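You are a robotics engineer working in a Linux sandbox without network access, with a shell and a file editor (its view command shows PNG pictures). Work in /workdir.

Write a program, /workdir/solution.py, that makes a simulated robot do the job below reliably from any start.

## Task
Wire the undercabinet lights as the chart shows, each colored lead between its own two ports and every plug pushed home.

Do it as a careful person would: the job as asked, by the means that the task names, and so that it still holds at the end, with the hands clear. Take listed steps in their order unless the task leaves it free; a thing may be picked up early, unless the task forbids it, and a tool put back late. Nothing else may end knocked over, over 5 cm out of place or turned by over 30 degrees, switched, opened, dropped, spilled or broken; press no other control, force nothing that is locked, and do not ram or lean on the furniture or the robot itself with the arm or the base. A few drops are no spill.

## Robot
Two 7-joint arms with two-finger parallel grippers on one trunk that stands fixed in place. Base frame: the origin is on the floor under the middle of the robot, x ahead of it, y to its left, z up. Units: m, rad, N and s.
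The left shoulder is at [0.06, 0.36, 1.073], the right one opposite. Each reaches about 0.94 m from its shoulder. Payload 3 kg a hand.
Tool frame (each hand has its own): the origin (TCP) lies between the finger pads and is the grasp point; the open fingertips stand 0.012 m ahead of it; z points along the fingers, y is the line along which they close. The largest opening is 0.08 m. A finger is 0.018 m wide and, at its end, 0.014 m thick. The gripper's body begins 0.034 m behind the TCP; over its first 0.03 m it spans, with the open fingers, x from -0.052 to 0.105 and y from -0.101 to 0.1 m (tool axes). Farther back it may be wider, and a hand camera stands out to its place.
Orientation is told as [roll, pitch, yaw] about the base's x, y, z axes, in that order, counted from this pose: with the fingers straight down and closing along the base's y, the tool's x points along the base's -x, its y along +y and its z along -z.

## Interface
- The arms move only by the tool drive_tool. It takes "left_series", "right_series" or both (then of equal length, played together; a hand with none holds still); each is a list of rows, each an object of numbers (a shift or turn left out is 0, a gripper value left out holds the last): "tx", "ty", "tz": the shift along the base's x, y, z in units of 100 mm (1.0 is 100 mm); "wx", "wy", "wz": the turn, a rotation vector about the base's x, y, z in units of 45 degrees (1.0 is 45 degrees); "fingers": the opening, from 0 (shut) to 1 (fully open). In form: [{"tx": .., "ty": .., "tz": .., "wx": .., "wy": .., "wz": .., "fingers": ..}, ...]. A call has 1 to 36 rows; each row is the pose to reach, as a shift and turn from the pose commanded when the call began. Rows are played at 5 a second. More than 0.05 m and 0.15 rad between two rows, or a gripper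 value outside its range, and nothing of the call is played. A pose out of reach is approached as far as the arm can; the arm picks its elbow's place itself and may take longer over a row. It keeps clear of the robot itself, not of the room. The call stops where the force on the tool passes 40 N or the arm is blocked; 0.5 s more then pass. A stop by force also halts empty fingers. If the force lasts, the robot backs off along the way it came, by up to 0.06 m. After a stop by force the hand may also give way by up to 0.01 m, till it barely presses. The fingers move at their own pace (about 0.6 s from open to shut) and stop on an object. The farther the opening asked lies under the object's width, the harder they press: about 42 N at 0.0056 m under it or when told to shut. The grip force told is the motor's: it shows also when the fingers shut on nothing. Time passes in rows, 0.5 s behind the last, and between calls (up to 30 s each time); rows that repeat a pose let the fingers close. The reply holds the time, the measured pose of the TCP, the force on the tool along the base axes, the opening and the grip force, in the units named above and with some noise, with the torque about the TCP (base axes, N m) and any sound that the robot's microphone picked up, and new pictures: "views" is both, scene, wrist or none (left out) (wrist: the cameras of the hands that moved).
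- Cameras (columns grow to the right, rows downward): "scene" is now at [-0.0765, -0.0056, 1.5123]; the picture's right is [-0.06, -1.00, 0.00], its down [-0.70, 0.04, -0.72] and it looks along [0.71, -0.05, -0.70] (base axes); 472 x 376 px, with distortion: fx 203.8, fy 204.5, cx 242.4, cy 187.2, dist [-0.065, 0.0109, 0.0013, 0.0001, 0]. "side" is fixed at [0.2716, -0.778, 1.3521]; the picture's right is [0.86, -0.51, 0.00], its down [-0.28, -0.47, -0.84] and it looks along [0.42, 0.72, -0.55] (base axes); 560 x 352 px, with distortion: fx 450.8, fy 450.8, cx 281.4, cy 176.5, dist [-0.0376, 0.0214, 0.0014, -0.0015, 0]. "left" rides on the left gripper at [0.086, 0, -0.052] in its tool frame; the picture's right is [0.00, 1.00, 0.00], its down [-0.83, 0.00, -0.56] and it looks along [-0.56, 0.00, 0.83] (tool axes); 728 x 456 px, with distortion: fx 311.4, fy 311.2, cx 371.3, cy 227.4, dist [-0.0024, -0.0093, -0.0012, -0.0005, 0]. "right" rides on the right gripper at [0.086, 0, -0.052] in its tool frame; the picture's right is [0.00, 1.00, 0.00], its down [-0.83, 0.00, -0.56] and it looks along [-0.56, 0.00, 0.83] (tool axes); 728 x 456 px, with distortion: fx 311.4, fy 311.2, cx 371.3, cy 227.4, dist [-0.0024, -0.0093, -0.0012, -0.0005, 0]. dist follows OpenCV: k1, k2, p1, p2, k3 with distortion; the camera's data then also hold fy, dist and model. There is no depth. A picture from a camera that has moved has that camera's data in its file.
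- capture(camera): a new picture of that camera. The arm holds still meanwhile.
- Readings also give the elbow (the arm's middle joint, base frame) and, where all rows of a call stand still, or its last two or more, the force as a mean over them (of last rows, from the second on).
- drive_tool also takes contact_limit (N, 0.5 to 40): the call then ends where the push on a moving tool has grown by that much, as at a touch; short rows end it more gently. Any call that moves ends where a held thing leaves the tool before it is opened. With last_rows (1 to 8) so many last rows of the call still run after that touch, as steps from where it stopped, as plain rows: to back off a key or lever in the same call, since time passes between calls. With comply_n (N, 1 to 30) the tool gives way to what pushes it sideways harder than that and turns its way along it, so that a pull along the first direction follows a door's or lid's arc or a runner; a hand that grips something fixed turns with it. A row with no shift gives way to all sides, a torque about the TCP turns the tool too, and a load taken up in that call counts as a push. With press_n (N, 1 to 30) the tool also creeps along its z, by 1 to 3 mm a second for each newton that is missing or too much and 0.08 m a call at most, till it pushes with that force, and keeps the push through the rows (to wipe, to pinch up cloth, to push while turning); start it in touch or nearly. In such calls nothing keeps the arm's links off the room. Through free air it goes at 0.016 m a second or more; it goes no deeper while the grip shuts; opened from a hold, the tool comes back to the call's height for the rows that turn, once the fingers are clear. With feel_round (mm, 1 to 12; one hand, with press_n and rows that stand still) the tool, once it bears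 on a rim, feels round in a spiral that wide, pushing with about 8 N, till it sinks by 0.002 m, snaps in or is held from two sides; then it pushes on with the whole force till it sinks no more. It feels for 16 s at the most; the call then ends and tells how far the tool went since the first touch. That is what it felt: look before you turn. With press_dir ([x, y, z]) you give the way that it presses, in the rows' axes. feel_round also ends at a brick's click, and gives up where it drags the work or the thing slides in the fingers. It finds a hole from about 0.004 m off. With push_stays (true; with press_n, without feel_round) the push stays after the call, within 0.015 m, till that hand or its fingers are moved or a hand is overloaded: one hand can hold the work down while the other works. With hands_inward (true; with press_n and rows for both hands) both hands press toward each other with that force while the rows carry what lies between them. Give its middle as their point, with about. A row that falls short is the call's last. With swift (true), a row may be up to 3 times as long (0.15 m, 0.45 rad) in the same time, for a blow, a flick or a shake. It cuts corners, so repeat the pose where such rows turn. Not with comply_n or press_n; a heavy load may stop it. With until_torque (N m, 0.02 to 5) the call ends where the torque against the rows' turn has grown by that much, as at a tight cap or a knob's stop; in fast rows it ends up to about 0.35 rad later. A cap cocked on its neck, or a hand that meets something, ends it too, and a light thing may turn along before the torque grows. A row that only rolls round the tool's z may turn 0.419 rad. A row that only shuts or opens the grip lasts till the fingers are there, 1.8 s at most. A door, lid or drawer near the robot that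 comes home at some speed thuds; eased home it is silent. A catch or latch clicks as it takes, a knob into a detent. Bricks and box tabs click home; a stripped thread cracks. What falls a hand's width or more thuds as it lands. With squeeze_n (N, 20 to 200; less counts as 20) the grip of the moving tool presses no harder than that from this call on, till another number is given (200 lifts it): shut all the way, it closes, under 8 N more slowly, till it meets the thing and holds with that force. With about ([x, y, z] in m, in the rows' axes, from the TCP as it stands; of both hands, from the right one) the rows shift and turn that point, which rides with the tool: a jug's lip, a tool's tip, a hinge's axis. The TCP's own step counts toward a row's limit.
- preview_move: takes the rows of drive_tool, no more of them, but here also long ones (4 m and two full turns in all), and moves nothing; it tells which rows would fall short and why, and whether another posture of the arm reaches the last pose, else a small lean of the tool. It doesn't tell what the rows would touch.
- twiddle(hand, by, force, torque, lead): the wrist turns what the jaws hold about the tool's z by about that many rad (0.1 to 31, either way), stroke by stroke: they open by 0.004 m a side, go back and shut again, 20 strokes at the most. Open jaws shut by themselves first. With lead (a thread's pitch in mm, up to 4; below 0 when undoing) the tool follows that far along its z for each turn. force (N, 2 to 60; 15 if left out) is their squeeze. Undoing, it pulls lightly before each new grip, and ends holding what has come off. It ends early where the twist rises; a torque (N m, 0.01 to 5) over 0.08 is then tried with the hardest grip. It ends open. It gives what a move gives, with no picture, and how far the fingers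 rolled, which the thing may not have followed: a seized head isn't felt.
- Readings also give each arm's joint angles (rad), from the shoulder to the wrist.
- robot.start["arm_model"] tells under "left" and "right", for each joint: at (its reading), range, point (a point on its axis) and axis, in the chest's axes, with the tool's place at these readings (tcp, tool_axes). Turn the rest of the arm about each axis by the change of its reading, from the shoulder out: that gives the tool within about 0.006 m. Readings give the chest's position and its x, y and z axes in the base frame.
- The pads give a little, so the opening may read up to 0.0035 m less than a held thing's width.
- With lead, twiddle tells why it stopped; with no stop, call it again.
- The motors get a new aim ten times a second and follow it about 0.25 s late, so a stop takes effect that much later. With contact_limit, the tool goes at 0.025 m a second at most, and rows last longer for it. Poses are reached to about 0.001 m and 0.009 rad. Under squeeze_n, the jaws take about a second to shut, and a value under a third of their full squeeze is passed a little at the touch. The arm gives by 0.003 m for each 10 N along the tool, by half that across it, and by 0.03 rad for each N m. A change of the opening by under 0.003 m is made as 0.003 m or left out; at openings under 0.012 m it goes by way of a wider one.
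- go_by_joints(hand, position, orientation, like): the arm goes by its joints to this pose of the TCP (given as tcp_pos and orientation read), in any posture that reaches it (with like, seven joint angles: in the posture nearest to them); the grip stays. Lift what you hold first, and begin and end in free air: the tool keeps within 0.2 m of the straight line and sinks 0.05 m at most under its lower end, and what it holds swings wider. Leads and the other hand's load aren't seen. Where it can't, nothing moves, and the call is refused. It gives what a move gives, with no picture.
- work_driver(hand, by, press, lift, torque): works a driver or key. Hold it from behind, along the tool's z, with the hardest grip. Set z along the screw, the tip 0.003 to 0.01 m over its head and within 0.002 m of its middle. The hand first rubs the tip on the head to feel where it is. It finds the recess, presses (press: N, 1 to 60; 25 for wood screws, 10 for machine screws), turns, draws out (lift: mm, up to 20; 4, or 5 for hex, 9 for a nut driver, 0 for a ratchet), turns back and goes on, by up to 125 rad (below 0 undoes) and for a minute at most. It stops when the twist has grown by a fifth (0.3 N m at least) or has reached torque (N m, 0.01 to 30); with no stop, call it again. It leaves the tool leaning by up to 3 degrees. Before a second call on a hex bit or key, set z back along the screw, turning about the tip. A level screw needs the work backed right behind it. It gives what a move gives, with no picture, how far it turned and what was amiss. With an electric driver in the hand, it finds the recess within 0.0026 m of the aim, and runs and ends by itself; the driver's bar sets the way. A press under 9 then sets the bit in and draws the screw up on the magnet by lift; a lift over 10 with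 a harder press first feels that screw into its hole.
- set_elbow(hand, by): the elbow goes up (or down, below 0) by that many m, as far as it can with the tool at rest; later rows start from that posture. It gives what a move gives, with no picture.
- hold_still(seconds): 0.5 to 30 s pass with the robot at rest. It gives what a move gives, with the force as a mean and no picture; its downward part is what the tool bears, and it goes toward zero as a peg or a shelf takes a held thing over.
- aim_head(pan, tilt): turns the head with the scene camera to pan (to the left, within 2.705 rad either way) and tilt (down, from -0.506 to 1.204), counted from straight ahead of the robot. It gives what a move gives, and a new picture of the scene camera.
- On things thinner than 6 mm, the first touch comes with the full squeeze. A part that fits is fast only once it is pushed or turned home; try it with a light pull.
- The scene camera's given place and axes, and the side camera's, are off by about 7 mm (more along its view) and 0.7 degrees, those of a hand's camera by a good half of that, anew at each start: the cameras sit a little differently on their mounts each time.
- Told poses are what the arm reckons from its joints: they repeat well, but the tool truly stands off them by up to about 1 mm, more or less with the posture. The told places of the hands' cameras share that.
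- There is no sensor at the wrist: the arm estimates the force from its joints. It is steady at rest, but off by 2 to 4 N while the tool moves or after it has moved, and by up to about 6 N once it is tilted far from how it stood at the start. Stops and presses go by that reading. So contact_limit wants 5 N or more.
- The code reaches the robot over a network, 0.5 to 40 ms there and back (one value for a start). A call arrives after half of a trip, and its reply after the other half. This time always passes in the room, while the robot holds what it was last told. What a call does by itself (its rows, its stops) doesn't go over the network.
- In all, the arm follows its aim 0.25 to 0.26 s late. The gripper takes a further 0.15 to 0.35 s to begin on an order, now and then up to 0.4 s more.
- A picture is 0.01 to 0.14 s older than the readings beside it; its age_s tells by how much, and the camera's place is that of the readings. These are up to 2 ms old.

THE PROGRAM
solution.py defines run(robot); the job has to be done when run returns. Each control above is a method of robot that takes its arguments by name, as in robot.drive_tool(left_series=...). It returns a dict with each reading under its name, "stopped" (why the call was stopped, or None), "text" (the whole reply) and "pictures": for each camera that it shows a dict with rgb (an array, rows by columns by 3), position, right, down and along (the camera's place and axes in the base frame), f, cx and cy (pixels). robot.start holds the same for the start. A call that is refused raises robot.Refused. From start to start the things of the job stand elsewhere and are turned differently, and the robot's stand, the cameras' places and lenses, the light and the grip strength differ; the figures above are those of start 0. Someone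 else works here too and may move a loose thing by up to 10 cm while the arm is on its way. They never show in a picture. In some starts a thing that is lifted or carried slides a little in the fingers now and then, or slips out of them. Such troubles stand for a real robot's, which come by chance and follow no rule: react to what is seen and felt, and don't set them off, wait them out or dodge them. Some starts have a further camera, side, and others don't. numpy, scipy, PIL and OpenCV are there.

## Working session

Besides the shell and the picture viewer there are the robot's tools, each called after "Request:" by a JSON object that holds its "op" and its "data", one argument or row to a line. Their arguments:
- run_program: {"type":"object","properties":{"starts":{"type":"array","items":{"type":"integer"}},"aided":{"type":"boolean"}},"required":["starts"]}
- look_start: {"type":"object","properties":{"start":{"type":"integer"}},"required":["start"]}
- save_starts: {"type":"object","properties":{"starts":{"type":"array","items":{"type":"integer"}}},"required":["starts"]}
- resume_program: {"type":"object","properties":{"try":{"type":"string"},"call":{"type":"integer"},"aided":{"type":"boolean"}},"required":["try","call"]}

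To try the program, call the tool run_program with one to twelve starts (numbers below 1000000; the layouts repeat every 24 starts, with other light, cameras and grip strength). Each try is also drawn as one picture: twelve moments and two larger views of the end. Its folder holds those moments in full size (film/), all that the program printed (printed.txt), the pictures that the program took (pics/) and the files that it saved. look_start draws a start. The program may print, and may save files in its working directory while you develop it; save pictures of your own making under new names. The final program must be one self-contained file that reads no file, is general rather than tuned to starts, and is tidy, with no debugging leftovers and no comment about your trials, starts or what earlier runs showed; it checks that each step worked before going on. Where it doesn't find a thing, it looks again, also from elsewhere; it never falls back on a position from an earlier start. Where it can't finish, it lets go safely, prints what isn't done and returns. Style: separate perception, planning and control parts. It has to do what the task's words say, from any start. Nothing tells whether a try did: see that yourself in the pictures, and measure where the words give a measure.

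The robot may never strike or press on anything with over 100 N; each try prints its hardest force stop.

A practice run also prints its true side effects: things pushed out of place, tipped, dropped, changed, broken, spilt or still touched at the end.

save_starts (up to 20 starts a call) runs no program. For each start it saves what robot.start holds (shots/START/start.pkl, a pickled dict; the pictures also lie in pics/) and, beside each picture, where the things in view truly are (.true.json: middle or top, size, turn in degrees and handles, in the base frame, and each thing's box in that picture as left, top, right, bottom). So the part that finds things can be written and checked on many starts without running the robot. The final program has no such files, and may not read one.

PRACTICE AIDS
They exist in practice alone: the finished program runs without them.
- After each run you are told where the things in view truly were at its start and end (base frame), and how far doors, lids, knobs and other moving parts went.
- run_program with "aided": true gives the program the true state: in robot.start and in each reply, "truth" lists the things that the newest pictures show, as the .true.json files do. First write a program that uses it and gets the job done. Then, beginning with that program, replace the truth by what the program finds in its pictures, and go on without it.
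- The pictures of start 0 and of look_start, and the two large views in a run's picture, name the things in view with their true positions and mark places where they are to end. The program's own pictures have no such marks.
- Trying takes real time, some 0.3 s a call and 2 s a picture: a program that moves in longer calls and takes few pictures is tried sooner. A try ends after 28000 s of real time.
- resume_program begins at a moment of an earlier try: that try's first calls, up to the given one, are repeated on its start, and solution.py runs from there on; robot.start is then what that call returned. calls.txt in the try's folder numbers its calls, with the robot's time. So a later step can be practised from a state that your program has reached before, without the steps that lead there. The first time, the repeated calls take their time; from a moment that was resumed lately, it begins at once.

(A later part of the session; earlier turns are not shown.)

View /workdir/v/a.png

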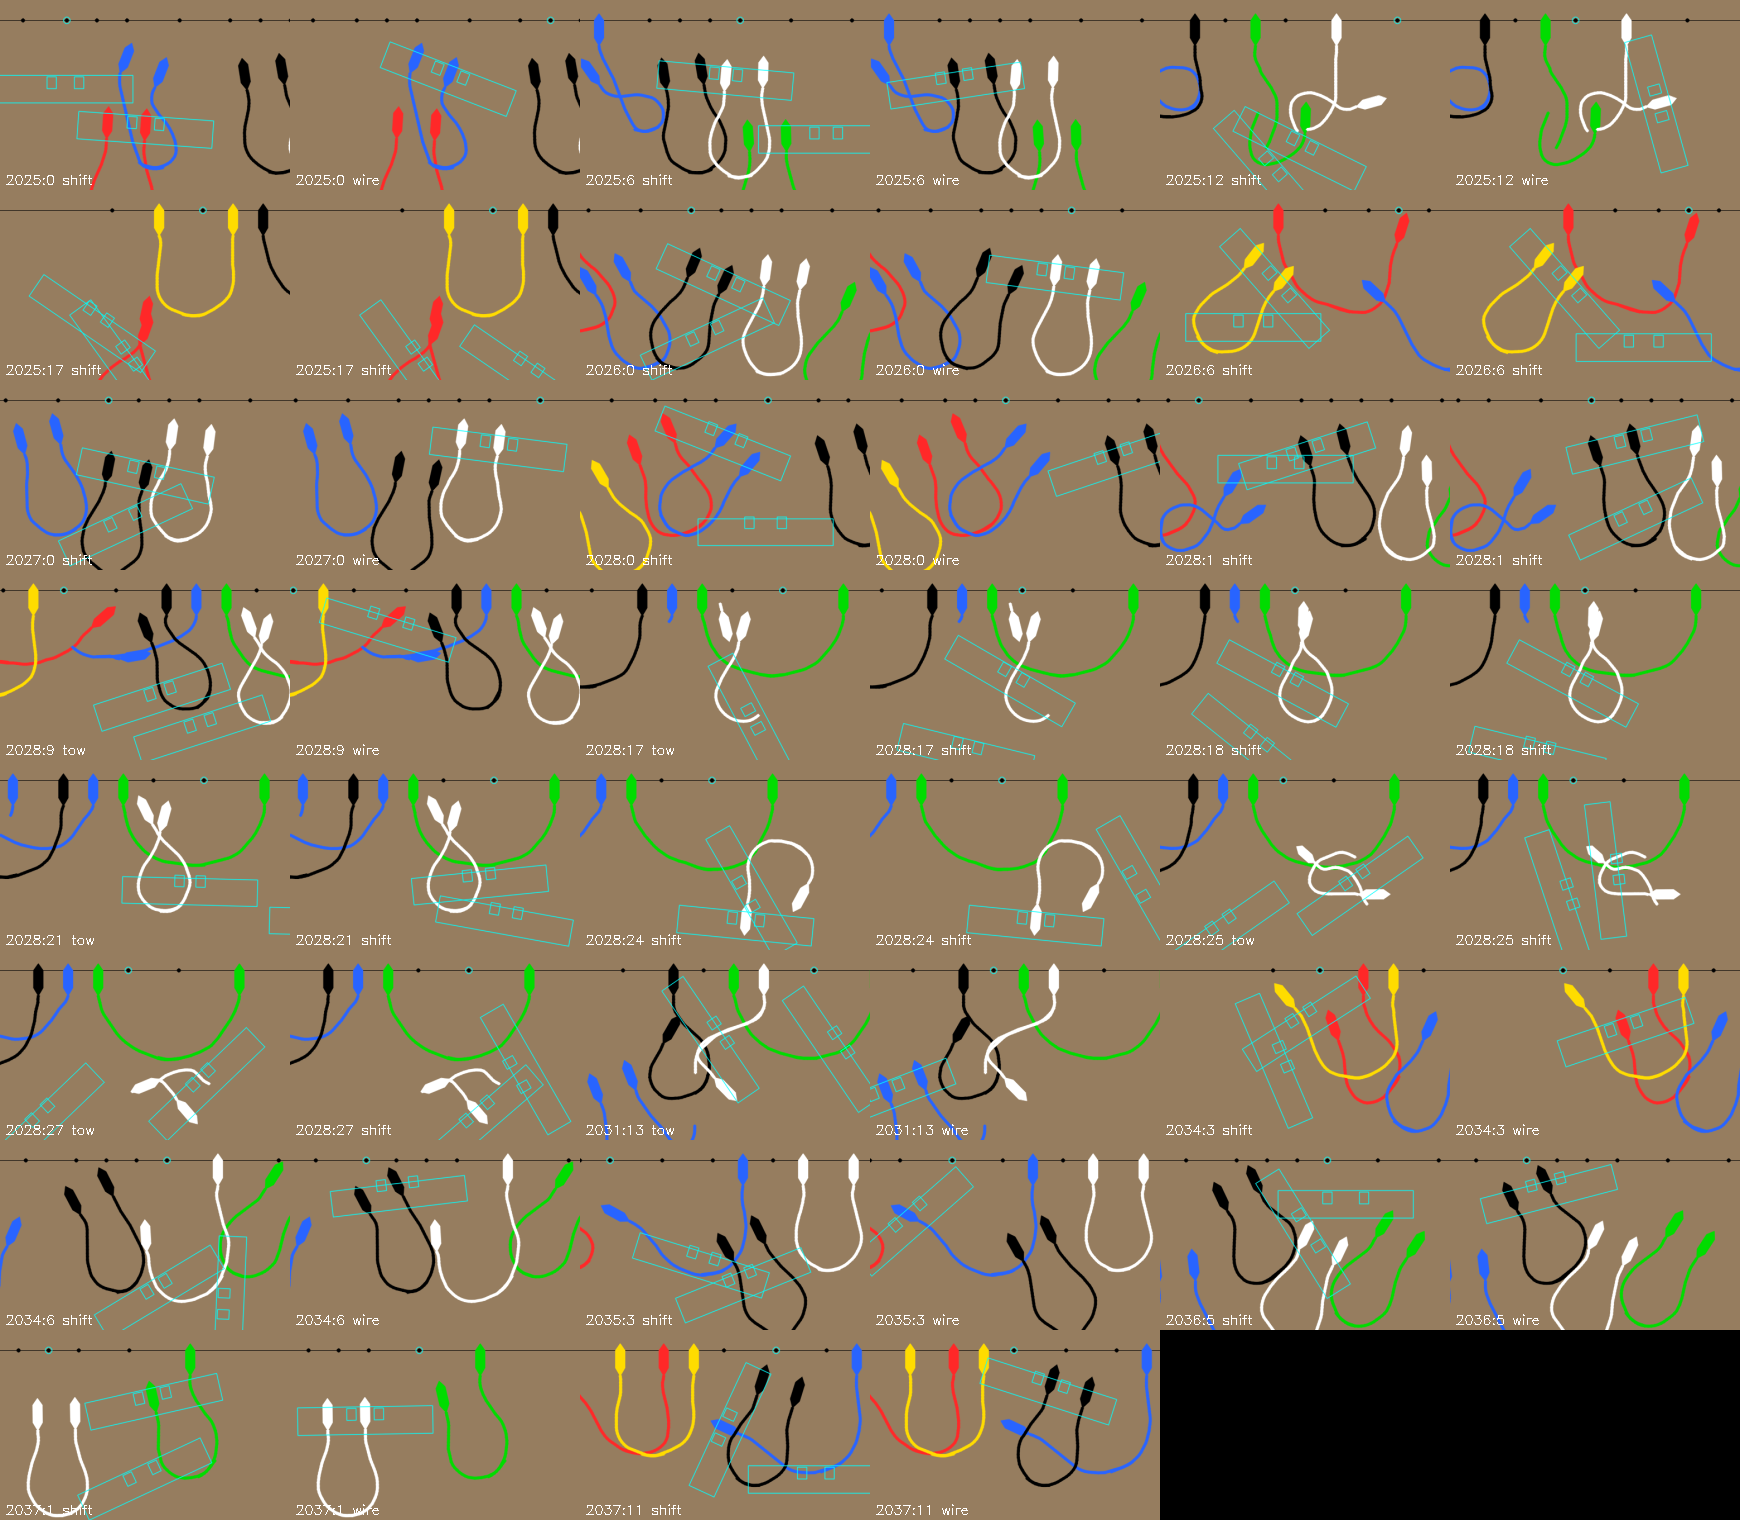

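```bash
cd /workdir/dev; cat src/10_view.py src/20_bench.py src/30_colour.py
```

```text
# --------------------------------------------------------------------------------------
# Perception: pictures and the cameras' mounts
# --------------------------------------------------------------------------------------


def sample(image, pixels):
    """Bilinear samples of an image at pixel places of any shape; zero outside it."""
    flat = np.asarray(pixels, np.float32).reshape(-1, 2)
    padded = np.zeros(((len(flat) // 1024 + 1) * 1024, 2), np.float32)
    padded[:len(flat)] = flat
    values = cv2.remap(image, padded.reshape(-1, 1024, 2), None, cv2.INTER_LINEAR)
    tail = image.shape[2:]
    return values.reshape((-1,) + tail)[:len(flat)].reshape(pixels.shape[:-1] + tail)


def told_camera_pose(picture):
    u, _, vt = np.linalg.svd(np.array([picture[k] for k in ("right", "down", "along")]).T)
    return Pose(np.array(picture["position"], float), u @ vt)


class View:
    """An undistorted picture of a hand camera, with the camera's pose."""

    CAMERA_IN_TOOL = Pose(np.array([0.086, 0.0, -0.052]),
                          np.array([[0.0, -0.828, -0.561], [1.0, 0.0, 0.0], [0.0, -0.561, 0.828]]))

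    def __init__(self, picture, opening, mount=SAME_PLACE, base=SAME_PLACE):
        """The mount corrects the told pose; base is the robot's base in the working frame."""
        self.matrix = np.array([[picture["f"], 0.0, picture["cx"]],
                                [0.0, picture.get("fy", picture["f"]), picture["cy"]],
                                [0.0, 0.0, 1.0]])
        self.rgb = cv2.undistort(np.ascontiguousarray(picture["rgb"]), self.matrix,
                                 np.array(picture.get("dist", np.zeros(5)), float))
        self.opening = opening
        self.mount = mount
        self.pose = base @ told_camera_pose(picture) @ mount

    def project(self, points, pose=None):
        pose = pose or self.pose
        local = (np.asarray(points) - pose.p) @ pose.axes
        depth = np.maximum(local[..., 2:], 1e-4)
        return local[..., :2] / depth * self.matrix.diagonal()[:2] + self.matrix[:2, 2]

    def local_rays(self, pixels):
        flat = (np.asarray(pixels, float) - self.matrix[:2, 2]) / self.matrix.diagonal()[:2]
        return unit(np.concatenate([flat, np.ones(flat.shape[:-1] + (1,))], -1))

    def rays(self, pixels):
        return self.local_rays(pixels) @ self.pose.axes.T

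    def pixels_per_metre(self, point):
        return self.matrix[0, 0] / max((point - self.pose.p) @ self.pose.axes[:, 2], 1e-3)

    def flatten(self, image, origin, step_right, step_down, size):
        """The image as it lies on a plane; size is (columns, rows)."""
        grid = np.stack([step_right, step_down, np.asarray(origin) - self.pose.p], 1)
        return cv2.warpPerspective(image, self.matrix @ self.pose.axes.T @ grid, size,
                                   flags=cv2.INTER_LINEAR | cv2.WARP_INVERSE_MAP)

    @cached_property
    def clear(self):
        """One where the picture is not hidden by the hand's own fingers."""
        mask = np.zeros(self.rgb.shape[:2], np.float32)
        mask[3:-3, 3:-3] = 1.0
        camera = self.CAMERA_IN_TOOL @ self.mount
        inner = self.opening / 2 - 0.001
        for sign, (low, high) in itertools.product((-1, 1), ((0, 1), (1, 2))):
            levels = ((0.0135, 0.0, 0.017), (-0.007, 0.0, 0.017), (-0.036, 0.009, 0.034))
            corners = [(x, sign * (inner + y), z) for z, *ys in (levels[low], levels[high])
                       for y in ys for x in (-0.011, 0.011)]
            outline = cv2.convexHull(self.project(corners, camera).round().astype(np.int32))
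            cv2.fillConvexPoly(mask, outline, 0.0)
        return mask

    @cached_property
    def evidence(self):
        return colour_evidence(self)


def matched_features(views):
    """Rows for what two views have in common: both views' numbers and a ray of each."""
    sift = cv2.SIFT_create(1500, contrastThreshold=0.012, enable_precise_upscale=True)
    rays, codes = [], []
    for view in views:
        mask = cv2.erode(view.clear, np.ones((25, 25))).astype(np.uint8)
        points, described = sift.detectAndCompute(cv2.cvtColor(view.rgb, cv2.COLOR_RGB2GRAY), mask)
        rays.append(view.local_rays(np.reshape([point.pt for point in points], (-1, 2))))
        codes.append(described)
    rows = [np.r_[i, j, rays[i][best.queryIdx], rays[j][best.trainIdx]]
            for i, j in itertools.combinations(range(len(views)), 2) if min(len(rays[i]), len(rays[j])) > 1
            for best, second in cv2.BFMatcher().knnMatch(codes[i], codes[j], k=2)
            if best.distance < 0.75 * second.distance]
    return np.reshape(rows, (-1, 8))


def tracked_patches(views, origin, step_right, step_down, size):
    """Rows like those of matched_features, but finer, for a plane that is roughly known."""
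    grid = (origin, step_right, step_down, size)
    flats, masks = [], []
    for view in views:
        grey = np.log(view.flatten(view.rgb, *grid).mean(2, dtype=np.float32) + 12.0)
        detail = cv2.GaussianBlur(grey, (0, 0), 1.2) - cv2.GaussianBlur(grey, (0, 0), 6.0)
        flats.append((128 + 127 * np.tanh(detail / 0.1)).astype(np.uint8))
        masks.append(cv2.erode(view.flatten(view.clear, *grid), np.ones((31, 31))) > 0.99)

    def track(start, end, spots):
        return cv2.calcOpticalFlowPyrLK(flats[start], flats[end], spots, None, winSize=(21, 21), maxLevel=2)[0]

    def rays(view, spots):
        return unit((origin + spots @ np.array([step_right, step_down]) - view.pose.p) @ view.pose.axes)

    rows = [np.zeros((0, 8))]
    for i, j in itertools.combinations(range(len(views)), 2):
        here = cv2.goodFeaturesToTrack(flats[i], 80, 0.05, 12, mask=np.uint8(masks[i] & masks[j]), blockSize=9)
        if here is not None:
            there = track(i, j, here)
            good = ((np.linalg.norm(track(j, i, there) - here, axis=-1) < 0.5)
                    & (np.linalg.norm(there - here, axis=-1) < 14.0))
            rows.append(np.c_[np.tile([i, j], (good.sum(), 1)), rays(views[i], here[good]), rays(views[j], there[good])])
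    return np.vstack(rows)


def meet(poses, rows):
    """Where each pair of rays meets, by what angle they miss, and which pairs are usable."""
    axes, places = np.array([pose.axes for pose in poses]), np.array([pose.p for pose in poses])
    first, second = rows[:, :2].astype(int).T
    a = np.einsum("nij,nj->ni", axes[first], rows[:, 2:5])
    b = np.einsum("nij,nj->ni", axes[second], rows[:, 5:8])
    baseline = places[second] - places[first]
    normal = np.cross(a, b)
    square = (normal ** 2).sum(1) + 1e-12
    s = (np.cross(baseline, b) * normal).sum(1) / square
    t = (np.cross(baseline, a) * normal).sum(1) / square
    gap = (baseline * normal).sum(1) / np.sqrt(square)
    usable = (np.minimum(s, t) > 0.05) & (np.maximum(s, t) < 0.7) & (square > 0.01)
    return places[first] + a * s[:, None], gap / (np.hypot(s, t) + 1e-9), usable


def densest(values, reach):
    """Which values lie in the most crowded interval that reaches this far each way."""
    ordered = np.sort(values)
    counts = np.searchsorted(ordered, ordered + 2 * reach) - np.arange(len(ordered))
    return abs(values - ordered[counts.argmax()] - reach) <= reach


def on_bench_top(points, usable):
    """The numbers of the points in the most crowded level near the bench top."""
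    near = np.flatnonzero(usable & (abs(points[:, 2]) < 0.012) & (points[:, 0] < -0.01))
    if len(near) < 30:
        raise Trouble("too little of the bench top was seen")
    return near[densest(points[near, 2], 0.0012)]


def calibrate_mount(views, rows, tolerances, top_known=False):
    """The camera's offset from the views' poses that makes the rays meet, and where they meet.

    If the height of the bench top is known, the rays to the top must also meet on it.
    """

    def offset(x):
        return Pose(x[3:], Rotation.from_rotvec(x[:3]).as_matrix())

    def misses(x):
        points, angles, usable = meet([view.pose @ offset(x) for view in views], rows)
        return points, angles * views[0].matrix[0, 0], usable

    def residuals(x, keep, level):
        points, pixels, _ = misses(x)
        return np.r_[pixels[keep], points[level, 2] / 0.001, x / spread]

    x = np.zeros(6)
    spread = np.repeat([0.02, 0.01], 3)
    for tolerance in tolerances:
        points, pixels, usable = misses(x)
        keep = usable & (abs(pixels) < tolerance)
        level = on_bench_top(points, keep) if top_known else []
        x = least_squares(residuals, x, args=(keep, level), loss="soft_l1", f_scale=tolerance / 6, x_scale=spread).x
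    points, pixels, usable = misses(x)
    keep = usable & (abs(pixels) < 1.2)
    if keep.sum() < max(100, 0.4 * usable.sum()):
        raise Trouble("the views of a hand camera do not agree")
    return offset(x), points[keep]


# --------------------------------------------------------------------------------------
# Perception: the bench, the ports and the chart
# --------------------------------------------------------------------------------------


def thinned(points, cell):
    """One of the points from each cell of this size, so that busy patches count for no more."""
    return points[np.unique(np.floor(points / cell), axis=0, return_index=True)[1]]


def rough_top(points):
    """The height of the widest level that these points lie on."""
    heights = thinned(points, (0.03, 0.03, 0.003))[:, 2]
    return np.median(heights[densest(heights, 0.003)])


def find_bench(points, top):
    """The bench frame, from the height of the top and from points on the devices' fronts."""
    raised = thinned(points[abs(points[:, 2] - top - 0.032) < 0.022], (0.001, 0.004, 0.004))
    if len(raised) < 20:
        raise Trouble("the row of devices was not found")
    fronts = raised[max((densest(raised @ frame(heading)[:, 0], 0.003)
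                         for heading in np.linspace(-0.4, 0.4, 161)), key=np.sum)]
    right, left = np.percentile(fronts[:, 1], (1, 99))
    if len(fronts) < 20 or left - right < 0.25:
        raise Trouble("the row of devices was not found")
    middle = (left + right) / 2
    slope, offset = least_squares(lambda line: np.polyval(line, raised[:, 1] - middle) - raised[:, 0],
                                  np.polyfit(fronts[:, 1] - middle, fronts[:, 0], 1), loss="cauchy", f_scale=0.0007).x
    return Pose(np.array([offset, middle, top]), frame(-np.arctan(slope)))


def refine_calibration(views):
    """Corrections to the camera's mount and to the bench frame, from the top and the fronts."""
    top = ((0.01 - BENCH_DEPTH, -0.5, 0.0), (0.0, 0.001, 0.0), (0.001, 0.0, 0.0), (1000, 230))
    fronts = ((0.0, -0.45, 0.004), (0.0, 0.0006, 0.0), (0.0, 0.0, 0.0006), (1500, 85))
    rows = np.vstack([tracked_patches(views, *plane) for plane in (top, fronts)])
    mount, points = calibrate_mount(views, rows, (6.0, 3.0, 1.8), top_known=True)
    bench = find_bench(points, 0.0)
    return mount, bench.shifted(-bench.axes[:, 1] * (bench.p @ bench.axes[:, 1]))


def finger_offset(views):
    """How far to the right of the tool's middle the camera sees the middle between the open fingers."""
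    view = views[-1]
    grey = np.median([np.log(each.rgb.mean(2, dtype=np.float32) + 12.0) for each in views], 0)
    ys, zs = view.opening / 2 + np.arange(-0.006, 0.006, 0.0001), np.linspace(-0.003, 0.0, 10)
    edges = []
    for sign in (1, -1):
        pad = np.stack(np.broadcast_arrays(-0.0085, sign * ys[None, :], zs[:, None]), -1)
        profile = sample(grey, view.project(pad, View.CAMERA_IN_TOOL @ view.mount)).mean(0)
        edges.append(ys[ndimage.gaussian_filter1d(profile, 3.0, order=1).argmin()])
    return (edges[0] - edges[1]) / 2 if abs(sum(edges) - view.opening) < 0.002 else 0.0


def hole_map(views, ys, zs):
    """How much each place on the devices' fronts looks like a round dark hole."""
    step = ys[1] - ys[0]
    places = np.stack(np.broadcast_arrays(0.0, ys[None, :], zs[:, None]), -1)
    total, weights = np.zeros(places.shape[:2]), np.full(places.shape[:2], 1e-3)
    radius = 1.7 * HOLE_RADIUS / step
    for view in views:
        grid = (places[0, 0], (0.0, step, 0.0), (0.0, 0.0, step), (len(ys), len(zs)))
        grey = np.log(view.flatten(view.rgb, *grid).mean(2, dtype=np.float32) + 12.0)
        grey = cv2.GaussianBlur(grey, (0, 0), 0.3 * HOLE_RADIUS / step)
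        rim = [np.roll(grey, (round(radius * np.sin(a)), round(radius * np.cos(a))), (0, 1))
               for a in np.arange(12) * np.pi / 6]
        depth = np.clip(np.min(rim, 0) - grey, 0.0, 0.5)
        sight = places - view.pose.p
        distance = np.linalg.norm(sight, axis=-1)
        seen = cv2.erode(view.flatten(view.clear, *grid), np.ones((9, 9)))
        weight = seen * (sight[..., 0] / distance * (0.25 / distance) ** 2) ** 2
        total += weight * depth
        weights += weight
    return cv2.GaussianBlur(total / weights, (0, 0), 0.4 * HOLE_RADIUS / step)


def sideways_gap(views, other_views):
    """How much farther to the left one camera sees the middle ports than the other."""
    step = 0.0005
    ys, zs = np.arange(-0.2, 0.2, step), np.arange(*PORT_BAND, step)
    first, second = (hole_map(group, ys, zs)[8:-8].max(0) for group in (views, other_views))
    return step * max(range(-16, 17), key=lambda shift: first @ np.roll(second, shift))


def find_ports(views, count):
    """The mouths of the ports, from left to right."""
    step = 0.0005
    ys = np.arange(-0.55, 0.55, step)
    zs = np.arange(PORT_BAND[0] - 0.008, PORT_BAND[1] + 0.008, step)
    holes = hole_map(views, ys, zs)
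    holes[(zs < PORT_BAND[0]) | (zs > PORT_BAND[1])] = 0.0

    def peaks_along(row):
        profile = holes[row - 2:row + 3].max(0)
        peaks = np.flatnonzero(profile == ndimage.maximum_filter1d(profile, round(0.04 / step)))
        peaks = peaks[np.argsort(-profile[peaks])][:count + 1]
        return peaks, profile[peaks]

    row = max(range(2, len(zs) - 2), key=lambda row: np.sqrt(peaks_along(row)[1][:count]).sum())
    columns, strengths = peaks_along(row)
    if strengths[count - 1] < max(0.04, 1.5 * strengths[count]):
        raise Trouble("the ports could not all be made out")
    columns = np.sort(columns[:count])[::-1]
    height = np.median(zs[row - 5 + holes[row - 5:row + 6, columns].argmax(0)])
    return np.array([(0.0, y, height) for y in ys[columns]])


def runs_of(mask):
    """The first and the one-past-last index of each run of true values."""
    return np.flatnonzero(np.diff(np.r_[False, mask, False])).reshape(-1, 2)


def chart_inks(view):
    """Masks of the chart's filled wires by colour, and how dark each pixel is on its paper."""
    logs = np.log(view.rgb.astype(np.float32) + 10.0)
    paper = cv2.morphologyEx(cv2.GaussianBlur(logs, (0, 0), 1.0), cv2.MORPH_CLOSE, np.ones((17, 17)))
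    red, green, blue = np.moveaxis(cv2.GaussianBlur(logs, (0, 0), 0.7) - paper, 2, 0)
    darkness = -(red + green + blue) / 3
    inks = {"red": red - green > 0.5,
            "yellow": (green - blue > 0.5) & (abs(red - green) < 0.35),
            "green": (green - red > 0.35) & (green - blue > 0.2),
            "blue": (blue - red > 0.4) & (blue - green > 0.2),
            "black": (darkness > 0.85) & (np.ptp([red, green, blue], axis=0) < 0.3)}
    return inks, darkness


def legs_on_line(inks, darkness):
    """The colours of the wires in order, if this line crosses each wire twice and no more."""
    legs = []
    for colour, ink in inks.items():
        runs = [run for run in runs_of(ink) if run[1] - run[0] > 1]
        if len(runs) != 2 or np.ptp(runs, axis=1).max() > 14:
            return None
        legs += [(run.mean() - 0.5, colour) for run in runs]
    filled = np.array([place for place, _ in legs])
    pitch = np.diff(np.sort(filled)).min()
    places = np.arange(len(darkness))
    distance = abs(places[:, None] - filled).min(1)
    free = (distance > 0.5 * pitch) & (distance < 3.0 * pitch)
    outlines = ndimage.gaussian_filter1d(darkness * free, 0.2 * pitch + 0.5)
    outlines -= np.median(outlines[free])
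    found = []
    for _ in range(3):
        found.append((outlines.argmax(), outlines.max()))
        outlines[abs(places - outlines.argmax()) < 0.8 * pitch] = 0.0
    if found[1][1] < 2.0 * found[2][1]:
        return None
    legs += [(place, "white") for place, _ in found[:2]]
    return tuple(colour for _, colour in sorted(legs))


def read_chart(view):
    """The colour of the lead that belongs in each port, from left to right."""
    inks, darkness = chart_inks(view)
    rows, columns = np.nonzero(inks["green"] | inks["blue"] | inks["red"])
    height, width = darkness.shape
    across = np.arange(width)[::-1 if view.pose.axes[1, 0] > 0 else 1]
    votes = Counter()
    for row, slope in itertools.product(np.unique(rows // 2 * 2), np.linspace(-0.3, 0.3, 21)):
        line = (np.clip(row + slope * (across - columns.mean()), 0, height - 1).astype(int), across)
        votes[legs_on_line({colour: ink[line] for colour, ink in inks.items()}, darkness[line])] += 1
    del votes[None]
    if votes.total() < 6 or max(votes.values()) < 0.75 * votes.total():
        raise Trouble("the chart could not be read")
    return votes.most_common(1)[0][0]


# --------------------------------------------------------------------------------------
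# Perception: the leads
# --------------------------------------------------------------------------------------


def bench_behind(view):
    """Where the picture has the free bench top, in front of the devices, for a background."""
    height, width = view.clear.shape
    rays = view.rays(np.stack(np.meshgrid(np.arange(0, width, 2), np.arange(0, height, 2)), -1))
    x, y, _ = np.moveaxis(view.pose.p + rays * view.pose.p[2] / np.maximum(-rays[..., 2:], 1e-3), 2, 0)
    inside = (x > -BENCH_DEPTH) & (x < -0.001) & (abs(y) < BENCH_HALF_WIDTH)
    return cv2.resize(inside.astype(np.float32), (width, height)) * view.clear


def against_wood(view, bench):
    """The picture's logarithm less that of the wood around each place."""
    logs = np.log(cv2.GaussianBlur(view.rgb.astype(np.float32), (0, 0), 0.6) + 8.0)
    small, on_bench = logs[::4, ::4], bench[::4, ::4] >= 0.5 * bench.max()
    wood = np.median(small[on_bench], 0)
    coded = np.clip(128.5 + 150 * (small - wood) * on_bench[..., None], 0, 255).astype(np.uint8)
    window = int(0.007 * view.matrix[0, 0] / view.pose.p[2]) * 2 + 1
    local = (cv2.medianBlur(coded, window).astype(np.float32) - 128) / 150
    return logs - wood - 0.7 * cv2.resize(cv2.blur(local, (3, 3)), bench.shape[::-1])


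def colour_evidence(view):
    """For each lead colour a picture: 1 where it shows, -1 where not, 0 where that is open."""
    bench = bench_behind(view)
    red, green, blue = np.moveaxis(against_wood(view, bench), 2, 0)
    light = (red + green + blue) / 3
    shown = {"red": ramp(red - green, 0.15, 0.6) * ramp(green - blue - (red - green), 0.3, -0.1),
             "yellow": ramp(green - blue, 0.25, 0.75) * ramp(red - green, 0.55, 0.3),
             "green": ramp(green - red, 0.15, 0.55) * ramp(green - blue, -0.2, 0.0),
             "blue": ramp(blue - green, 0.25, 0.6) * ramp(green - red, 0.1, 0.25)}
    hued = np.max(list(shown.values()), 0)
    greyness = cv2.GaussianBlur(blue - red - 0.13 * light, (0, 0), 0.6)
    shown["black"] = (ramp(-light, 0.2, 0.55) * ramp(greyness - 0.08 * light, 0.09, 0.23)
                      * ramp(cv2.dilate(hued, np.ones((3, 3))), 0.7, 0.3))
    others = np.maximum(hued, shown["black"])
    shown["white"] = (ramp(greyness + 0.12 * np.maximum(light, 0.0), 0.1, 0.22) * ramp(light, -0.45, -0.2)
                      * ramp(cv2.dilate(others, np.ones((5, 5))), 0.7, 0.3))
    anything = np.maximum(others, shown["white"] * bench)
    return {colour: ((2 * value - 1 + 0.8 * np.maximum(anything - value, 0.0))
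                     * (bench if colour in ("black", "white") else view.clear)).astype(np.float32)
            for colour, value in shown.items()}
```

```bash
cd /workdir/dev; cat src/35_plugs.py; cat build.sh; cat tail.py
```

```text
def fused_evidence(views, colour, points):
    """The views' evidence for a colour at these places, nearer views counting for more."""
    total, weights = 0.0, 0.15
    for view in views:
        values = sample(view.evidence[colour], view.project(points))
        weight = np.minimum(0.3 / np.linalg.norm(points - view.pose.p, axis=-1), 1.5) ** 2
        total = total + weight * values
        weights = weights + weight * (values != 0.0)
    return total / weights


def share_of_leads(views, places):
    """How much of the bench top around each place the views show as leads, or do not show."""
    around = [(x, y, CORD_RADIUS) for x, y in itertools.product(np.linspace(-0.027, 0.027, 19), repeat=2)]
    values = np.array([sample(np.max(list(view.evidence.values()), 0), view.project(places[:, None] + around))
                       for view in views])
    return (np.maximum(values, 0.0).mean((0, 2)) + 0.002) / ((values != 0.0).mean((0, 2)) + 0.002)


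def outline_model():
    """Points on a plug's edges: place, edge direction, the two faces that meet, and rounding."""
    bevel = 0.0008
    low = np.array([PLUG_REAR, -PLUG_HALF, -PLUG_HALF]) + bevel
    high = np.array([PLUG_FRONT, PLUG_HALF, PLUG_HALF]) - bevel
    rows = []
    for along, first, second in ((0, 1, 2), (1, 0, 2), (2, 0, 1)):
        shares = (0.12, 0.37, 0.63, 0.88) if along == 0 else (0.22, 0.78)
        for a, b, share in itertools.product((0, 1), (0, 1), shares):
            mix = np.zeros(3)
            mix[[along, first, second]] = share, a, b
            faces = np.eye(3)[[first, second]] * [[2 * a - 1], [2 * b - 1]]
            rows.append((low + mix * (high - low), np.eye(3)[along], *faces, bevel))
    return [np.array(column) for column in zip(*rows)]


OUTLINE = outline_model()
SLEEVE_PLACES = np.repeat([-0.016, -0.019, -0.022], 2)
SLEEVE_RADII = np.repeat([0.0040, 0.0036, 0.0033], 2)
BODY_POINTS = np.array(list(itertools.product(np.linspace(PLUG_REAR + 0.003, PLUG_FRONT - 0.003, 5),
                                              (-0.004, 0.0, 0.004), [0.0])))


def outline(pose, eye):
    """Points on the plug's silhouette as seen from the eye, and its outward normals there."""
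    places, directions, first, second, rounding = OUTLINE
    sight = unit(places - pose.inverse().apply(eye))
    on_edge = (sight * first).sum(1) * (sight * second).sum(1) < 0
    normals = unit(np.cross(sight, directions))
    normals *= np.sign((normals * (first + second)).sum(1))[:, None]
    sleeve = SLEEVE_PLACES[:, None] * [1.0, 0.0, 0.0]
    flanks = unit(np.cross(sleeve - pose.inverse().apply(eye), [1.0, 0.0, 0.0]))
    flanks[1::2] *= -1
    points = np.vstack([(places + rounding[:, None] * normals)[on_edge],
                        sleeve + SLEEVE_RADII[:, None] * flanks])
    return pose.apply(points), np.vstack([normals[on_edge], flanks]) @ pose.axes.T


def edge_offsets(view, colour, pose, reach):
    """Silhouette points, their normals, how far out the seen edge lies, and how clear it is."""
    points, normals = outline(pose, view.pose.p)
    reach = max(reach, 2.5 / view.pixels_per_metre(pose.p))
    steps = np.linspace(-reach, reach, 13)[:, None]
    profile = sample(view.evidence[colour], view.project(points[:, None] + steps * normals[:, None]))
    clarity = ramp(profile[:, :2].mean(1), 0.1, 0.7) * ramp(profile[:, -2:].mean(1), -0.35, -0.85)
    return points, normals, reach * np.trapezoid(profile, axis=1) / 12, clarity


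def fit_plug(views, colour, start, spread, expected=None):
    """Fit a plug's pose to its silhouettes.

    spread tells how far the pose may be from the expected one: shifts, then turns, in
    that pose's own axes.  Each view may also be a little off by itself.
    """
    expected = expected or start
    pose, slack = start, np.zeros((len(views), 3))
    for reach in (0.006, 0.005, 0.004, 0.003, 0.0025, 0.002):
        stray = np.r_[(pose.p - expected.p) @ expected.axes,
                      turn_between(expected.axes, pose.axes) @ expected.axes]
        sigmas = np.r_[spread, np.tile([0.0007, 0.0007, 0.0003], len(views))]
        rows, targets = [np.diag(1 / sigmas)], [-np.r_[stray, np.zeros(slack.size)] / sigmas]
        for k, view in enumerate(views):
            shifted = pose.shifted(view.pose.axes[:, :2] @ slack[k, :2])
            points, normals, offsets, clarity = edge_offsets(view, colour, shifted, reach)
            noise = 0.0003 + 0.6 / view.pixels_per_metre(pose.p)
            weights = clarity / noise / np.hypot(1.0, 2 * (offsets - slack[k, 2]) / reach)
            block = np.zeros((len(points), len(sigmas)))
            block[:, :3] = normals @ expected.axes
            block[:, 3:6] = np.cross(points - shifted.p, normals) @ expected.axes
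            block[:, 6 + 3 * k:9 + 3 * k] = np.c_[normals @ view.pose.axes[:, :2], np.ones(len(points))]
            rows.append(block * weights[:, None])
            targets.append((offsets + block[:, 6 + 3 * k:8 + 3 * k] @ slack[k, :2]) * weights)
        step = np.linalg.lstsq(np.vstack(rows), np.concatenate(targets), rcond=None)[0]
        pose = Pose(pose.p + expected.axes @ step[:3],
                    Rotation.from_rotvec(expected.axes @ step[3:6]).as_matrix() @ pose.axes)
        slack = step[6:].reshape(-1, 3)
    return pose


def plug_likeness(views, colour, pose):
    """From 0 to 1: how well the colour fills the plug's body and ends at its outline."""
    filled = fused_evidence(views, colour, pose.apply(BODY_POINTS)).mean()
    edges = [clarity * ramp(abs(offsets), 0.003, 0.001)
             for view in views if sample(view.clear, view.project(pose.p)) > 0.5
             for _, _, offsets, clarity in [edge_offsets(view, colour, pose, 0.004)]]
    return max(filled, 0.0) * np.sqrt(np.concatenate(edges).mean()) if edges else 0.0


def plug_guesses(views, colour):
    """Rough poses of level plugs of this colour, the likeliest first."""
    step = 0.002
    xs, ys = np.arange(-BENCH_DEPTH - 0.03, 0.02, step), np.arange(-BENCH_HALF_WIDTH, BENCH_HALF_WIDTH, step)
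    inside = np.vstack([BODY_POINTS[:, :2], [(x, 0.0) for x in (-0.014, -0.018, -0.022, -0.026)] * 2])
    outside = np.array([(x, sign * y) for sign in (-1, 1) for x, y in (
        (0.022, 0.005), (0.01, 0.012), (0.001, 0.012), (-0.008, 0.012), (-0.019, 0.008), (-0.023, 0.007))])
    headings = np.arange(24) * np.pi / 12
    cells = np.einsum("hij,nj->hni", frame(headings)[:, :2, :2], np.vstack([inside, outside])) / step
    weights = np.r_[np.full(len(inside), 0.6 / len(inside)), np.full(len(outside), -0.4 / len(outside))]
    found = []
    for height in (PLUG_HALF, 0.016, 0.026, 0.036):
        grid = ((xs[0], ys[0], height), (step, 0.0, 0.0), (0.0, step, 0.0), (len(xs), len(ys)))
        layers = np.array([view.flatten(view.evidence[colour], *grid) for view in views])
        level = layers.sum(0) / ((layers != 0).sum(0, dtype=np.float32) + 0.15)
        centres = np.argwhere(cv2.blur(level, (5, 5)) > 0.3)[:, ::-1]
        if len(centres):
            scores = sample(level, centres[:, None, None] + cells) @ weights - 3.0 * height
            found += [(row.max(), (xs[i], ys[j], height), headings[row.argmax()])
                      for (i, j), row in zip(centres, scores)]
    guesses = []
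    for score, place, heading in sorted(found, reverse=True):
        if score > 0.25 and all(np.hypot(*(place - other.p)[:2]) > 0.013 for other in guesses):
            guesses.append(Pose(np.array(place), frame(heading)))
    return guesses


LYING_FLAT = np.array([0.01, 0.01, 0.0002, 0.005, 0.005, 0.5])
LYING_ANYHOW = np.array([0.01, 0.01, 0.008, 0.06, 0.15, 0.5])
PROPPED_UP = np.array([0.01, 0.01, 0.008, 0.3, 0.3, 0.5])


def settle_plug(views, colour, guess):
    """The pose of a loose plug, flat on the bench unless the views clearly say otherwise, and its likeness."""
    level = Pose(guess.p, frame(guess.heading))
    pose = fit_plug(views, colour, guess, LYING_ANYHOW, level)
    if pose.p[2] < PLUG_HALF + 0.003 and abs(pose.rise) < 0.09:
        flat = Pose(np.r_[pose.p[:2], PLUG_HALF], frame(pose.heading))
        pose = fit_plug(views, colour, pose, LYING_FLAT, flat)
    likeness = plug_likeness(views, colour, pose)
    if likeness < 0.6 or pose.rise < -0.3:
        on_its_nose = Pose(np.r_[guess.p[:2], 0.017], frame(guess.heading, -0.65, 0.4))
        propped = fit_plug(views, colour, on_its_nose, PROPPED_UP)
        if propped.rise < -0.63 and (better := plug_likeness(views, colour, propped)) > likeness + 0.03:
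            return propped, better
    return pose, likeness


def overlaps(pose, other):
    """Whether a plug at this pose would share its place with the other plug or its sleeve."""
    body = pose.apply([(x, 0.0, 0.0) for x in (-0.008, 0.0, 0.008)])
    whole = other.apply([(x, 0.0, 0.0) for x in np.arange(-0.026, 0.012, 0.004)])
    return np.linalg.norm((body[:, None] - whole) * (1.0, 1.0, 0.5), axis=-1).min() < 0.0095


def find_loose_plugs(views, colour, count, taken):
    """Up to so many poses of plugs of this colour, other than those already taken."""
    found = []
    for guess in plug_guesses(views, colour)[:12]:
        if not any(overlaps(guess, other) for other in taken + [pose for pose, likeness in found if likeness > 0.6]):
            found.append(settle_plug(views, colour, guess))
    chosen = []
    for pose, likeness in sorted(found, key=lambda entry: -entry[1]):
        if likeness > 0.24 and not any(overlaps(pose, other) for other in taken + chosen):
            chosen.append(pose)
    return chosen[:count]


def trace_cord(views, colour, pose, length=0.55 * CORD_LENGTH, step=0.005, width=70):
    """Follow the cord from a plug's sleeve by a beam search; stop where it is lost."""
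    swings, dips = (a.ravel() for a in np.meshgrid(np.linspace(-0.36, 0.36, 7), (-0.13, 0.0, 0.13)))
    bends = 4.0 * swings ** 2 + 5.0 * dips ** 2
    paths = pose.apply([[SLEEVE_END, 0.0, 0.0]])[None]
    headings = np.array([pose.heading + np.pi])
    rises, scores = np.array([-pose.rise]), np.zeros((1, 1))
    for _ in range(round(length / step)):
        heading, rise = (headings[:, None] + swings).ravel(), (rises[:, None] + dips).ravel()
        parents = np.repeat(np.arange(len(paths)), len(swings))
        ends = paths[parents, -1] + step * np.stack(
            [np.cos(heading) * np.cos(rise), np.sin(heading) * np.cos(rise), np.sin(rise)], 1)
        grounded = ends[:, 2] < CORD_RADIUS
        ends[grounded, 2], rise[grounded] = CORD_RADIUS, 0.0
        seen = fused_evidence(views, colour, np.stack([ends, (ends + paths[parents, -1]) / 2])).mean(0)
        total = (scores[parents, -1] + seen - np.tile(bends, len(paths))
                 - 4.0 * ends[:, 2] - 0.5 * rise ** 2 - 2.0 * (ends[:, 0] > 0))
        order = np.argsort(-total)[:6 * width]
        cells = np.c_[ends[order] / 0.0015, heading[order] / 0.2].round()
        keep = order[np.sort(np.unique(cells, axis=0, return_index=True)[1])[:width]]
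        paths = np.concatenate([paths[parents[keep]], ends[keep, None]], 1)
        scores = np.c_[scores[parents[keep]], total[keep]]
        headings, rises = heading[keep], rise[keep]
    return paths[0, :max((scores[0] + 0.25 * np.arange(scores.shape[1])).argmax(), 2) + 1]


@dataclass(frozen=True, eq=False)
class Plug:
    """A plug with its half of the cord.

    port is the port that it is home in, if any.  A hidden plug is known only by its cord.
    """

    colour: str
    pose: Pose
    cord: np.ndarray
    port: int | None = None
    hidden: bool = False


def home_pose(mouth):
    return Pose(mouth - (PLUG_FRONT, 0.0, 0.0), np.eye(3))


def port_evidence(views, colour, mouth):
    """From -1 to 1: how clearly the views show a plug of this colour in the port, home or not."""
    rear = [(x, 0.0, 0.0) for x in np.linspace(SLEEVE_END, PLUG_REAR + 0.006, 8)]
    return fused_evidence(views, colour, home_pose(mouth).apply(rear)).mean()


def hidden_partner(views, plug):
    """The plug at the far end of this one's cord, as far as the cord can be followed."""
    cord = trace_cord(views, plug.colour, plug.pose, CORD_LENGTH)[::-1]
    if path_length(cord) < 0.5 * CORD_LENGTH:
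        return []
    x, y, _ = cord[0] - cord[2]
    axes = frame(np.arctan2(y, x))
    place = np.r_[(cord[0] - SLEEVE_END * axes[:, 0])[:2], max(cord[0, 2], PLUG_HALF)]
    return [Plug(plug.colour, Pose(place, axes), cord[:len(cord) // 2], hidden=True)]


def find_plugs(views, ports, chart, filled):
    """All the plugs that can be found; filled holds the ports whose plugs are home."""
    plugs = []
    for colour in COLOURS:
        own = [port for port, wanted in enumerate(chart) if wanted == colour]
        homes = [port for port in own if port in filled]
        poses = [home_pose(ports[port]) for port in homes]
        if len(poses) < 2:
            poses += find_loose_plugs(views, colour, 2 - len(poses), poses)
        for port in own:
            ajar = home_pose(ports[port]).shifted((-0.004, 0.0, 0.0))
            if not any(overlaps(ajar, pose) for pose in poses) and port_evidence(views, colour, ports[port]) > 0.4:
                poses.append(ajar)
        pair = [Plug(colour, pose, trace_cord(views, colour, pose), port)
                for pose, port in zip(poses, (homes + [None, None])[:2])]
        plugs += pair + (hidden_partner(views, pair[0]) if len(pair) == 1 else [])
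    return plugs


def seen_again(plug, views):
    """The plug and its cord as these views show them, starting from where they were."""
    if plug.hidden:
        return plug
    pose = settle_plug(views, plug.colour, plug.pose)[0] if plug.port is None else plug.pose
    return replace(plug, pose=pose, cord=trace_cord(views, plug.colour, pose))


def has_moved(view, plug):
    """Whether a new view shows that the plug or its cord is no longer where it was seen."""
    points = np.vstack([plug.pose.apply(BODY_POINTS), plug.cord])
    near = cv2.dilate(view.evidence[plug.colour], np.ones((9, 9)))
    values = sample(near, view.project(points[np.linalg.norm(points - view.pose.p, axis=1) < 0.25]))
    return (values < -0.6).sum() > 8 + (values > 0.0).sum()


def cross_edge_contrast(view, places, axes):
    """How well the picture shows the three cross edges of a plug, for each of these poses."""
    logs = np.log(cv2.GaussianBlur(view.rgb.astype(np.float32), (0, 0), 0.8) + 12.0)
    steps = cv2.Sobel(logs, -1, 0, 1, ksize=1)
    across, beside_cord = np.linspace(-1.0, 1.0, 8), np.r_[np.linspace(-1.0, -0.75, 4), np.linspace(0.75, 1.0, 4)]
    edges = np.array([[(x, y, z) for y in ys] for x, ys, z in ((PLUG_FRONT, 0.0047 * across, PLUG_HALF),
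                                                               (PLUG_REAR, 0.0057 * across, PLUG_HALF),
                                                               (PLUG_REAR, 0.0063 * beside_cord, -PLUG_HALF))])
    points = np.einsum("...ij,ekj->...eki", axes, 0.96 * edges) + places[:, None, None]
    contrast = np.linalg.norm(np.median(sample(steps, view.project(points)), axis=2), axis=-1)
    return np.tanh(contrast / 0.18) @ (2.0, 1.0, 1.0)


def pin_height_error(view, expected):
    """How much higher than expected the pin of a held plug is."""
    lifts, rises = (a.ravel() for a in np.meshgrid(np.linspace(-0.008, 0.008, 65), np.linspace(-0.42, 0.42, 25)))
    contrast = cross_edge_contrast(view, expected.apply(lifts[:, None] * UP), expected.axes @ frame(0.0, rises))
    best = (contrast - 100.0 * abs(lifts) - 2.9 * abs(rises)).argmax()
    return lifts[best] + PIN_TIP * np.sin(rises[best])


def standing_out(views, ports):
    """For each port: how much farther out than most of the others its plug stands."""
    trials, gaps = np.arange(-0.004, 0.0125, 0.00025), []
    for mouth in ports:
        places = home_pose(mouth).p - np.outer(trials, (1.0, 0.0, 0.0))
        contrast = sum(cross_edge_contrast(view, places, np.eye(3)) / np.linalg.norm(mouth - view.pose.p) ** 4
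                       for view in views if sample(view.clear, view.project(mouth + PLUG_HALF * UP)) > 0.5)
        gaps.append(trials[np.argmax(contrast)])
    return gaps - np.median(gaps)
#!/bin/bash
cd /workdir
if [ "$1" = final ]; then cat dev/src/*.py > solution.py; else cat dev/src/*.py dev/tail.py $2 > solution.py; fi
python3 -m py_compile solution.py && wc -l solution.py; rm -rf __pycache__


# ---- development logging ----
import pickle as _pk, time as _tm, traceback as _tb
_L=[];_N=[0];_T=[0.0];_f=open('log.txt','w');_JOB=[None];_TR=[None]
def _log(*a):
    _f.write(' '.join(str(np.round(x,4).tolist()) if isinstance(x,(np.ndarray,float)) else str(x) for x in a)+'\n');_f.flush()
class _Robot:
    def __init__(s,r): s.r=r;s.start=r.start;s.Refused=r.Refused
    def __getattr__(s,n):
        def call(**k):
            rep=getattr(s.r,n)(**k);_N[0]+=1;_T[0]=rep.get('time_s',_T[0])
            if rep.get('truth'): _TR[0]=rep['truth']
            o={a:b for a,b in k.items() if not a.endswith('_series')}
            x=[l for l in rep['text'].split('\n') if any(w in l for w in('heard','short','felt','feel','note'))]
            sd=[a[:-7] for a in k if a.endswith('_series')]
            _log('  #%d'%_N[0],n,'t',_T[0],[(a[0],len(k[a+'_series'])) for a in sd],o or '',*[(np.array(rep[a+'_tcp_pos']).tolist(),np.round(rep[a+'_wrist_force']).tolist(),rep[a+'_gripper_width']) for a in sd if len(sd)==1],rep.get('stopped') or '',x or '')
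            return rep
        return call
def _pp(p): return '%s h%.0f r%.0f'%(np.round(p.p*1000,1).tolist(),np.degrees(p.heading),np.degrees(p.rise))
def _vs(v): return dict(p=v.pose.p,axes=v.pose.axes,told=v.told,opening=v.opening,mount=(v.mount.p,v.mount.axes))
def _ps(p): return (p.colour,p.pose.p,p.pose.axes,p.cord,p.port,p.hidden)
def _es(e): return dict(kind=e.kind,plug=_ps(e.plug),port=e.port,side=e.grasp.side,tool=(e.grasp.tool.p,e.grasp.tool.axes),opening=e.grasp.opening,tail=e.grasp.tail,width=e.grasp.width,grip=(e.grasp.grip.p,e.grasp.grip.axes),cost=e.cost,rest=e.rest and (e.rest.p,e.rest.axes))
def _el(e): return '%s->%d %s %s cost %.2f plug %s open %.0f tilt %.0f tw %.0f grip %s'%(e.plug.colour,e.port,e.grasp.side,'WIRE' if e.rest is None else 'SHIFT '+_pp(e.rest@e.grasp.grip) if e.kind==SHIFT else 'TOW tail %.0f from %s to %s'%(1000*e.grasp.tail,(e.grasp.tool.p*1000).round(),(e.rest.p*1000).round()),e.cost,_pp(e.plug.pose),e.grasp.opening*1000,np.degrees(np.arcsin(e.grasp.grip.axes[2,0])),np.degrees(wrap((e.grasp.tool@e.grasp.grip).heading-e.plug.pose.heading)),np.round(e.grasp.grip.p*1000,1).tolist())
def _wrap(o,n,after):
    f=o[n] if isinstance(o,dict) else getattr(o,n)
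    def g(*a,**k):
        t=_tm.process_time()
        try: r=f(*a,**k)
        except (Setback,Trouble) as e:
            _log('!!',n,type(e).__name__,e);raise
        after(r,_tm.process_time()-t,*a);return r
    o.__setitem__(n,g) if isinstance(o,dict) else setattr(o,n,g)
def _rec(kind,**k):
    _L.append(dict(kind=kind,call=_N[0],t=_T[0],truth=_TR[0],**k))
def _a_view(r,t,v,pic,*a): v.told=(tuple(pic['position']),tuple(pic['along']),_N[0])
_wrap(View,'__init__',_a_view)
def _a_cal(r,t,j,*a): _log('calibrated',t,*[(a.side,np.round(a.mount.p*1000,1).tolist(),np.round(a.bench.p*1000,1).tolist(),float(round(np.degrees(a.bench.heading),2))) for a in j.arms])
_wrap(Setup,'find_bench',_a_cal);_wrap(Setup,'find_ports',_a_cal);_wrap(Setup,'read_chart',lambda *a:0)
def _a_ports(r,t,j):
    _log('ports',r[0][:,1],r[0][0,2],''.join(c[0] if c!='black' else 'k' for c in r[1]));_rec('setup',ports=r[0],chart=r[1],arms={a.side:(a.mount.p,a.mount.axes,a.bench.p,a.bench.axes) for a in j.arms})
_wrap(Setup,'ports_and_chart',_a_ports)
def _a_survey(r,t,j):
    e,scene,views=r;plugs=scene.plugs;_log('SURVEY',sum(x['kind']=='survey' for x in _L),'cpu %.1f'%t,'views',len(views),'plugs',len(plugs),[p.colour for p in plugs if p.hidden] or '','filled',sorted(j.filled),e and _el(e));_rec('survey',views=[_vs(v) for v in views],plugs=[_ps(p) for p in plugs],errand=e and _es(e),filled=set(j.filled),tries=dict(j.tries),misses=[(m.p,m.axes) for m in j.misses])
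_wrap(Wiring,'survey',_a_survey)
def _a_look(r,t,j,places):
    if places is INSPECTION:
        _rec('inspect',views=[_vs(v) for v in r]);_log('INSPECT',(1000*standing_out(r,j.ports)).round(1).tolist())
_wrap(Wiring,'look_from',_a_look)
def _a_hover(r,t,h): _rec('hover',view=_vs(r))
_wrap(Handling,'hover',_a_hover)
def _a_conf(r,t,*a): _log(' confirm cpu %.1f'%t,_el(r[0]));_rec('confirm',errand=_es(r[0]))
_wrap(Wiring,'confirm',_a_conf);Wiring.confirm=staticmethod(Wiring.confirm)
_wrap(Handling,'take',lambda r,t,h,e:_rec('take',tool=(h.arm.pose.p,h.arm.pose.axes),grip=(h.grip.p,h.grip.axes)))
def _a_line(r,t,h,m): _rec('line',view=_vs(r),tool=(h.arm.pose.p,h.arm.pose.axes),grip=(h.grip.p,h.grip.axes),side=h.arm.side)
_wrap(Handling,'line_up',_a_line);_wrap(globals(),'pin_height_error',lambda r,*a:abs(r)>0.0015 and _log(' PIN %.1f'%(1000*r)))
def _a_push(r,t,h,m): _log(' PUSH','ok' if r else 'FAILED',_pp(h.plug_pose));_rec('push',ok=r,tool=(h.arm.pose.p,h.arm.pose.axes))
_wrap(Handling,'push_home',_a_push);_wrap(Handling,'set_down',lambda *a:0);_wrap(Handling,'withdraw',lambda r,*a:r or _log(' STUCK'));_wrap(Handling,'let_go',lambda r,t,h,*a:h.tugged_out and _log(' POPPED'))
_run=run
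def run(robot):
    try: _run(_Robot(robot))
    except Exception: _log(_tb.format_exc());print(_tb.format_exc()[-600:])
    _log('END',_T[0]);_pk.dump(_L,open('log.pkl','wb'))
```

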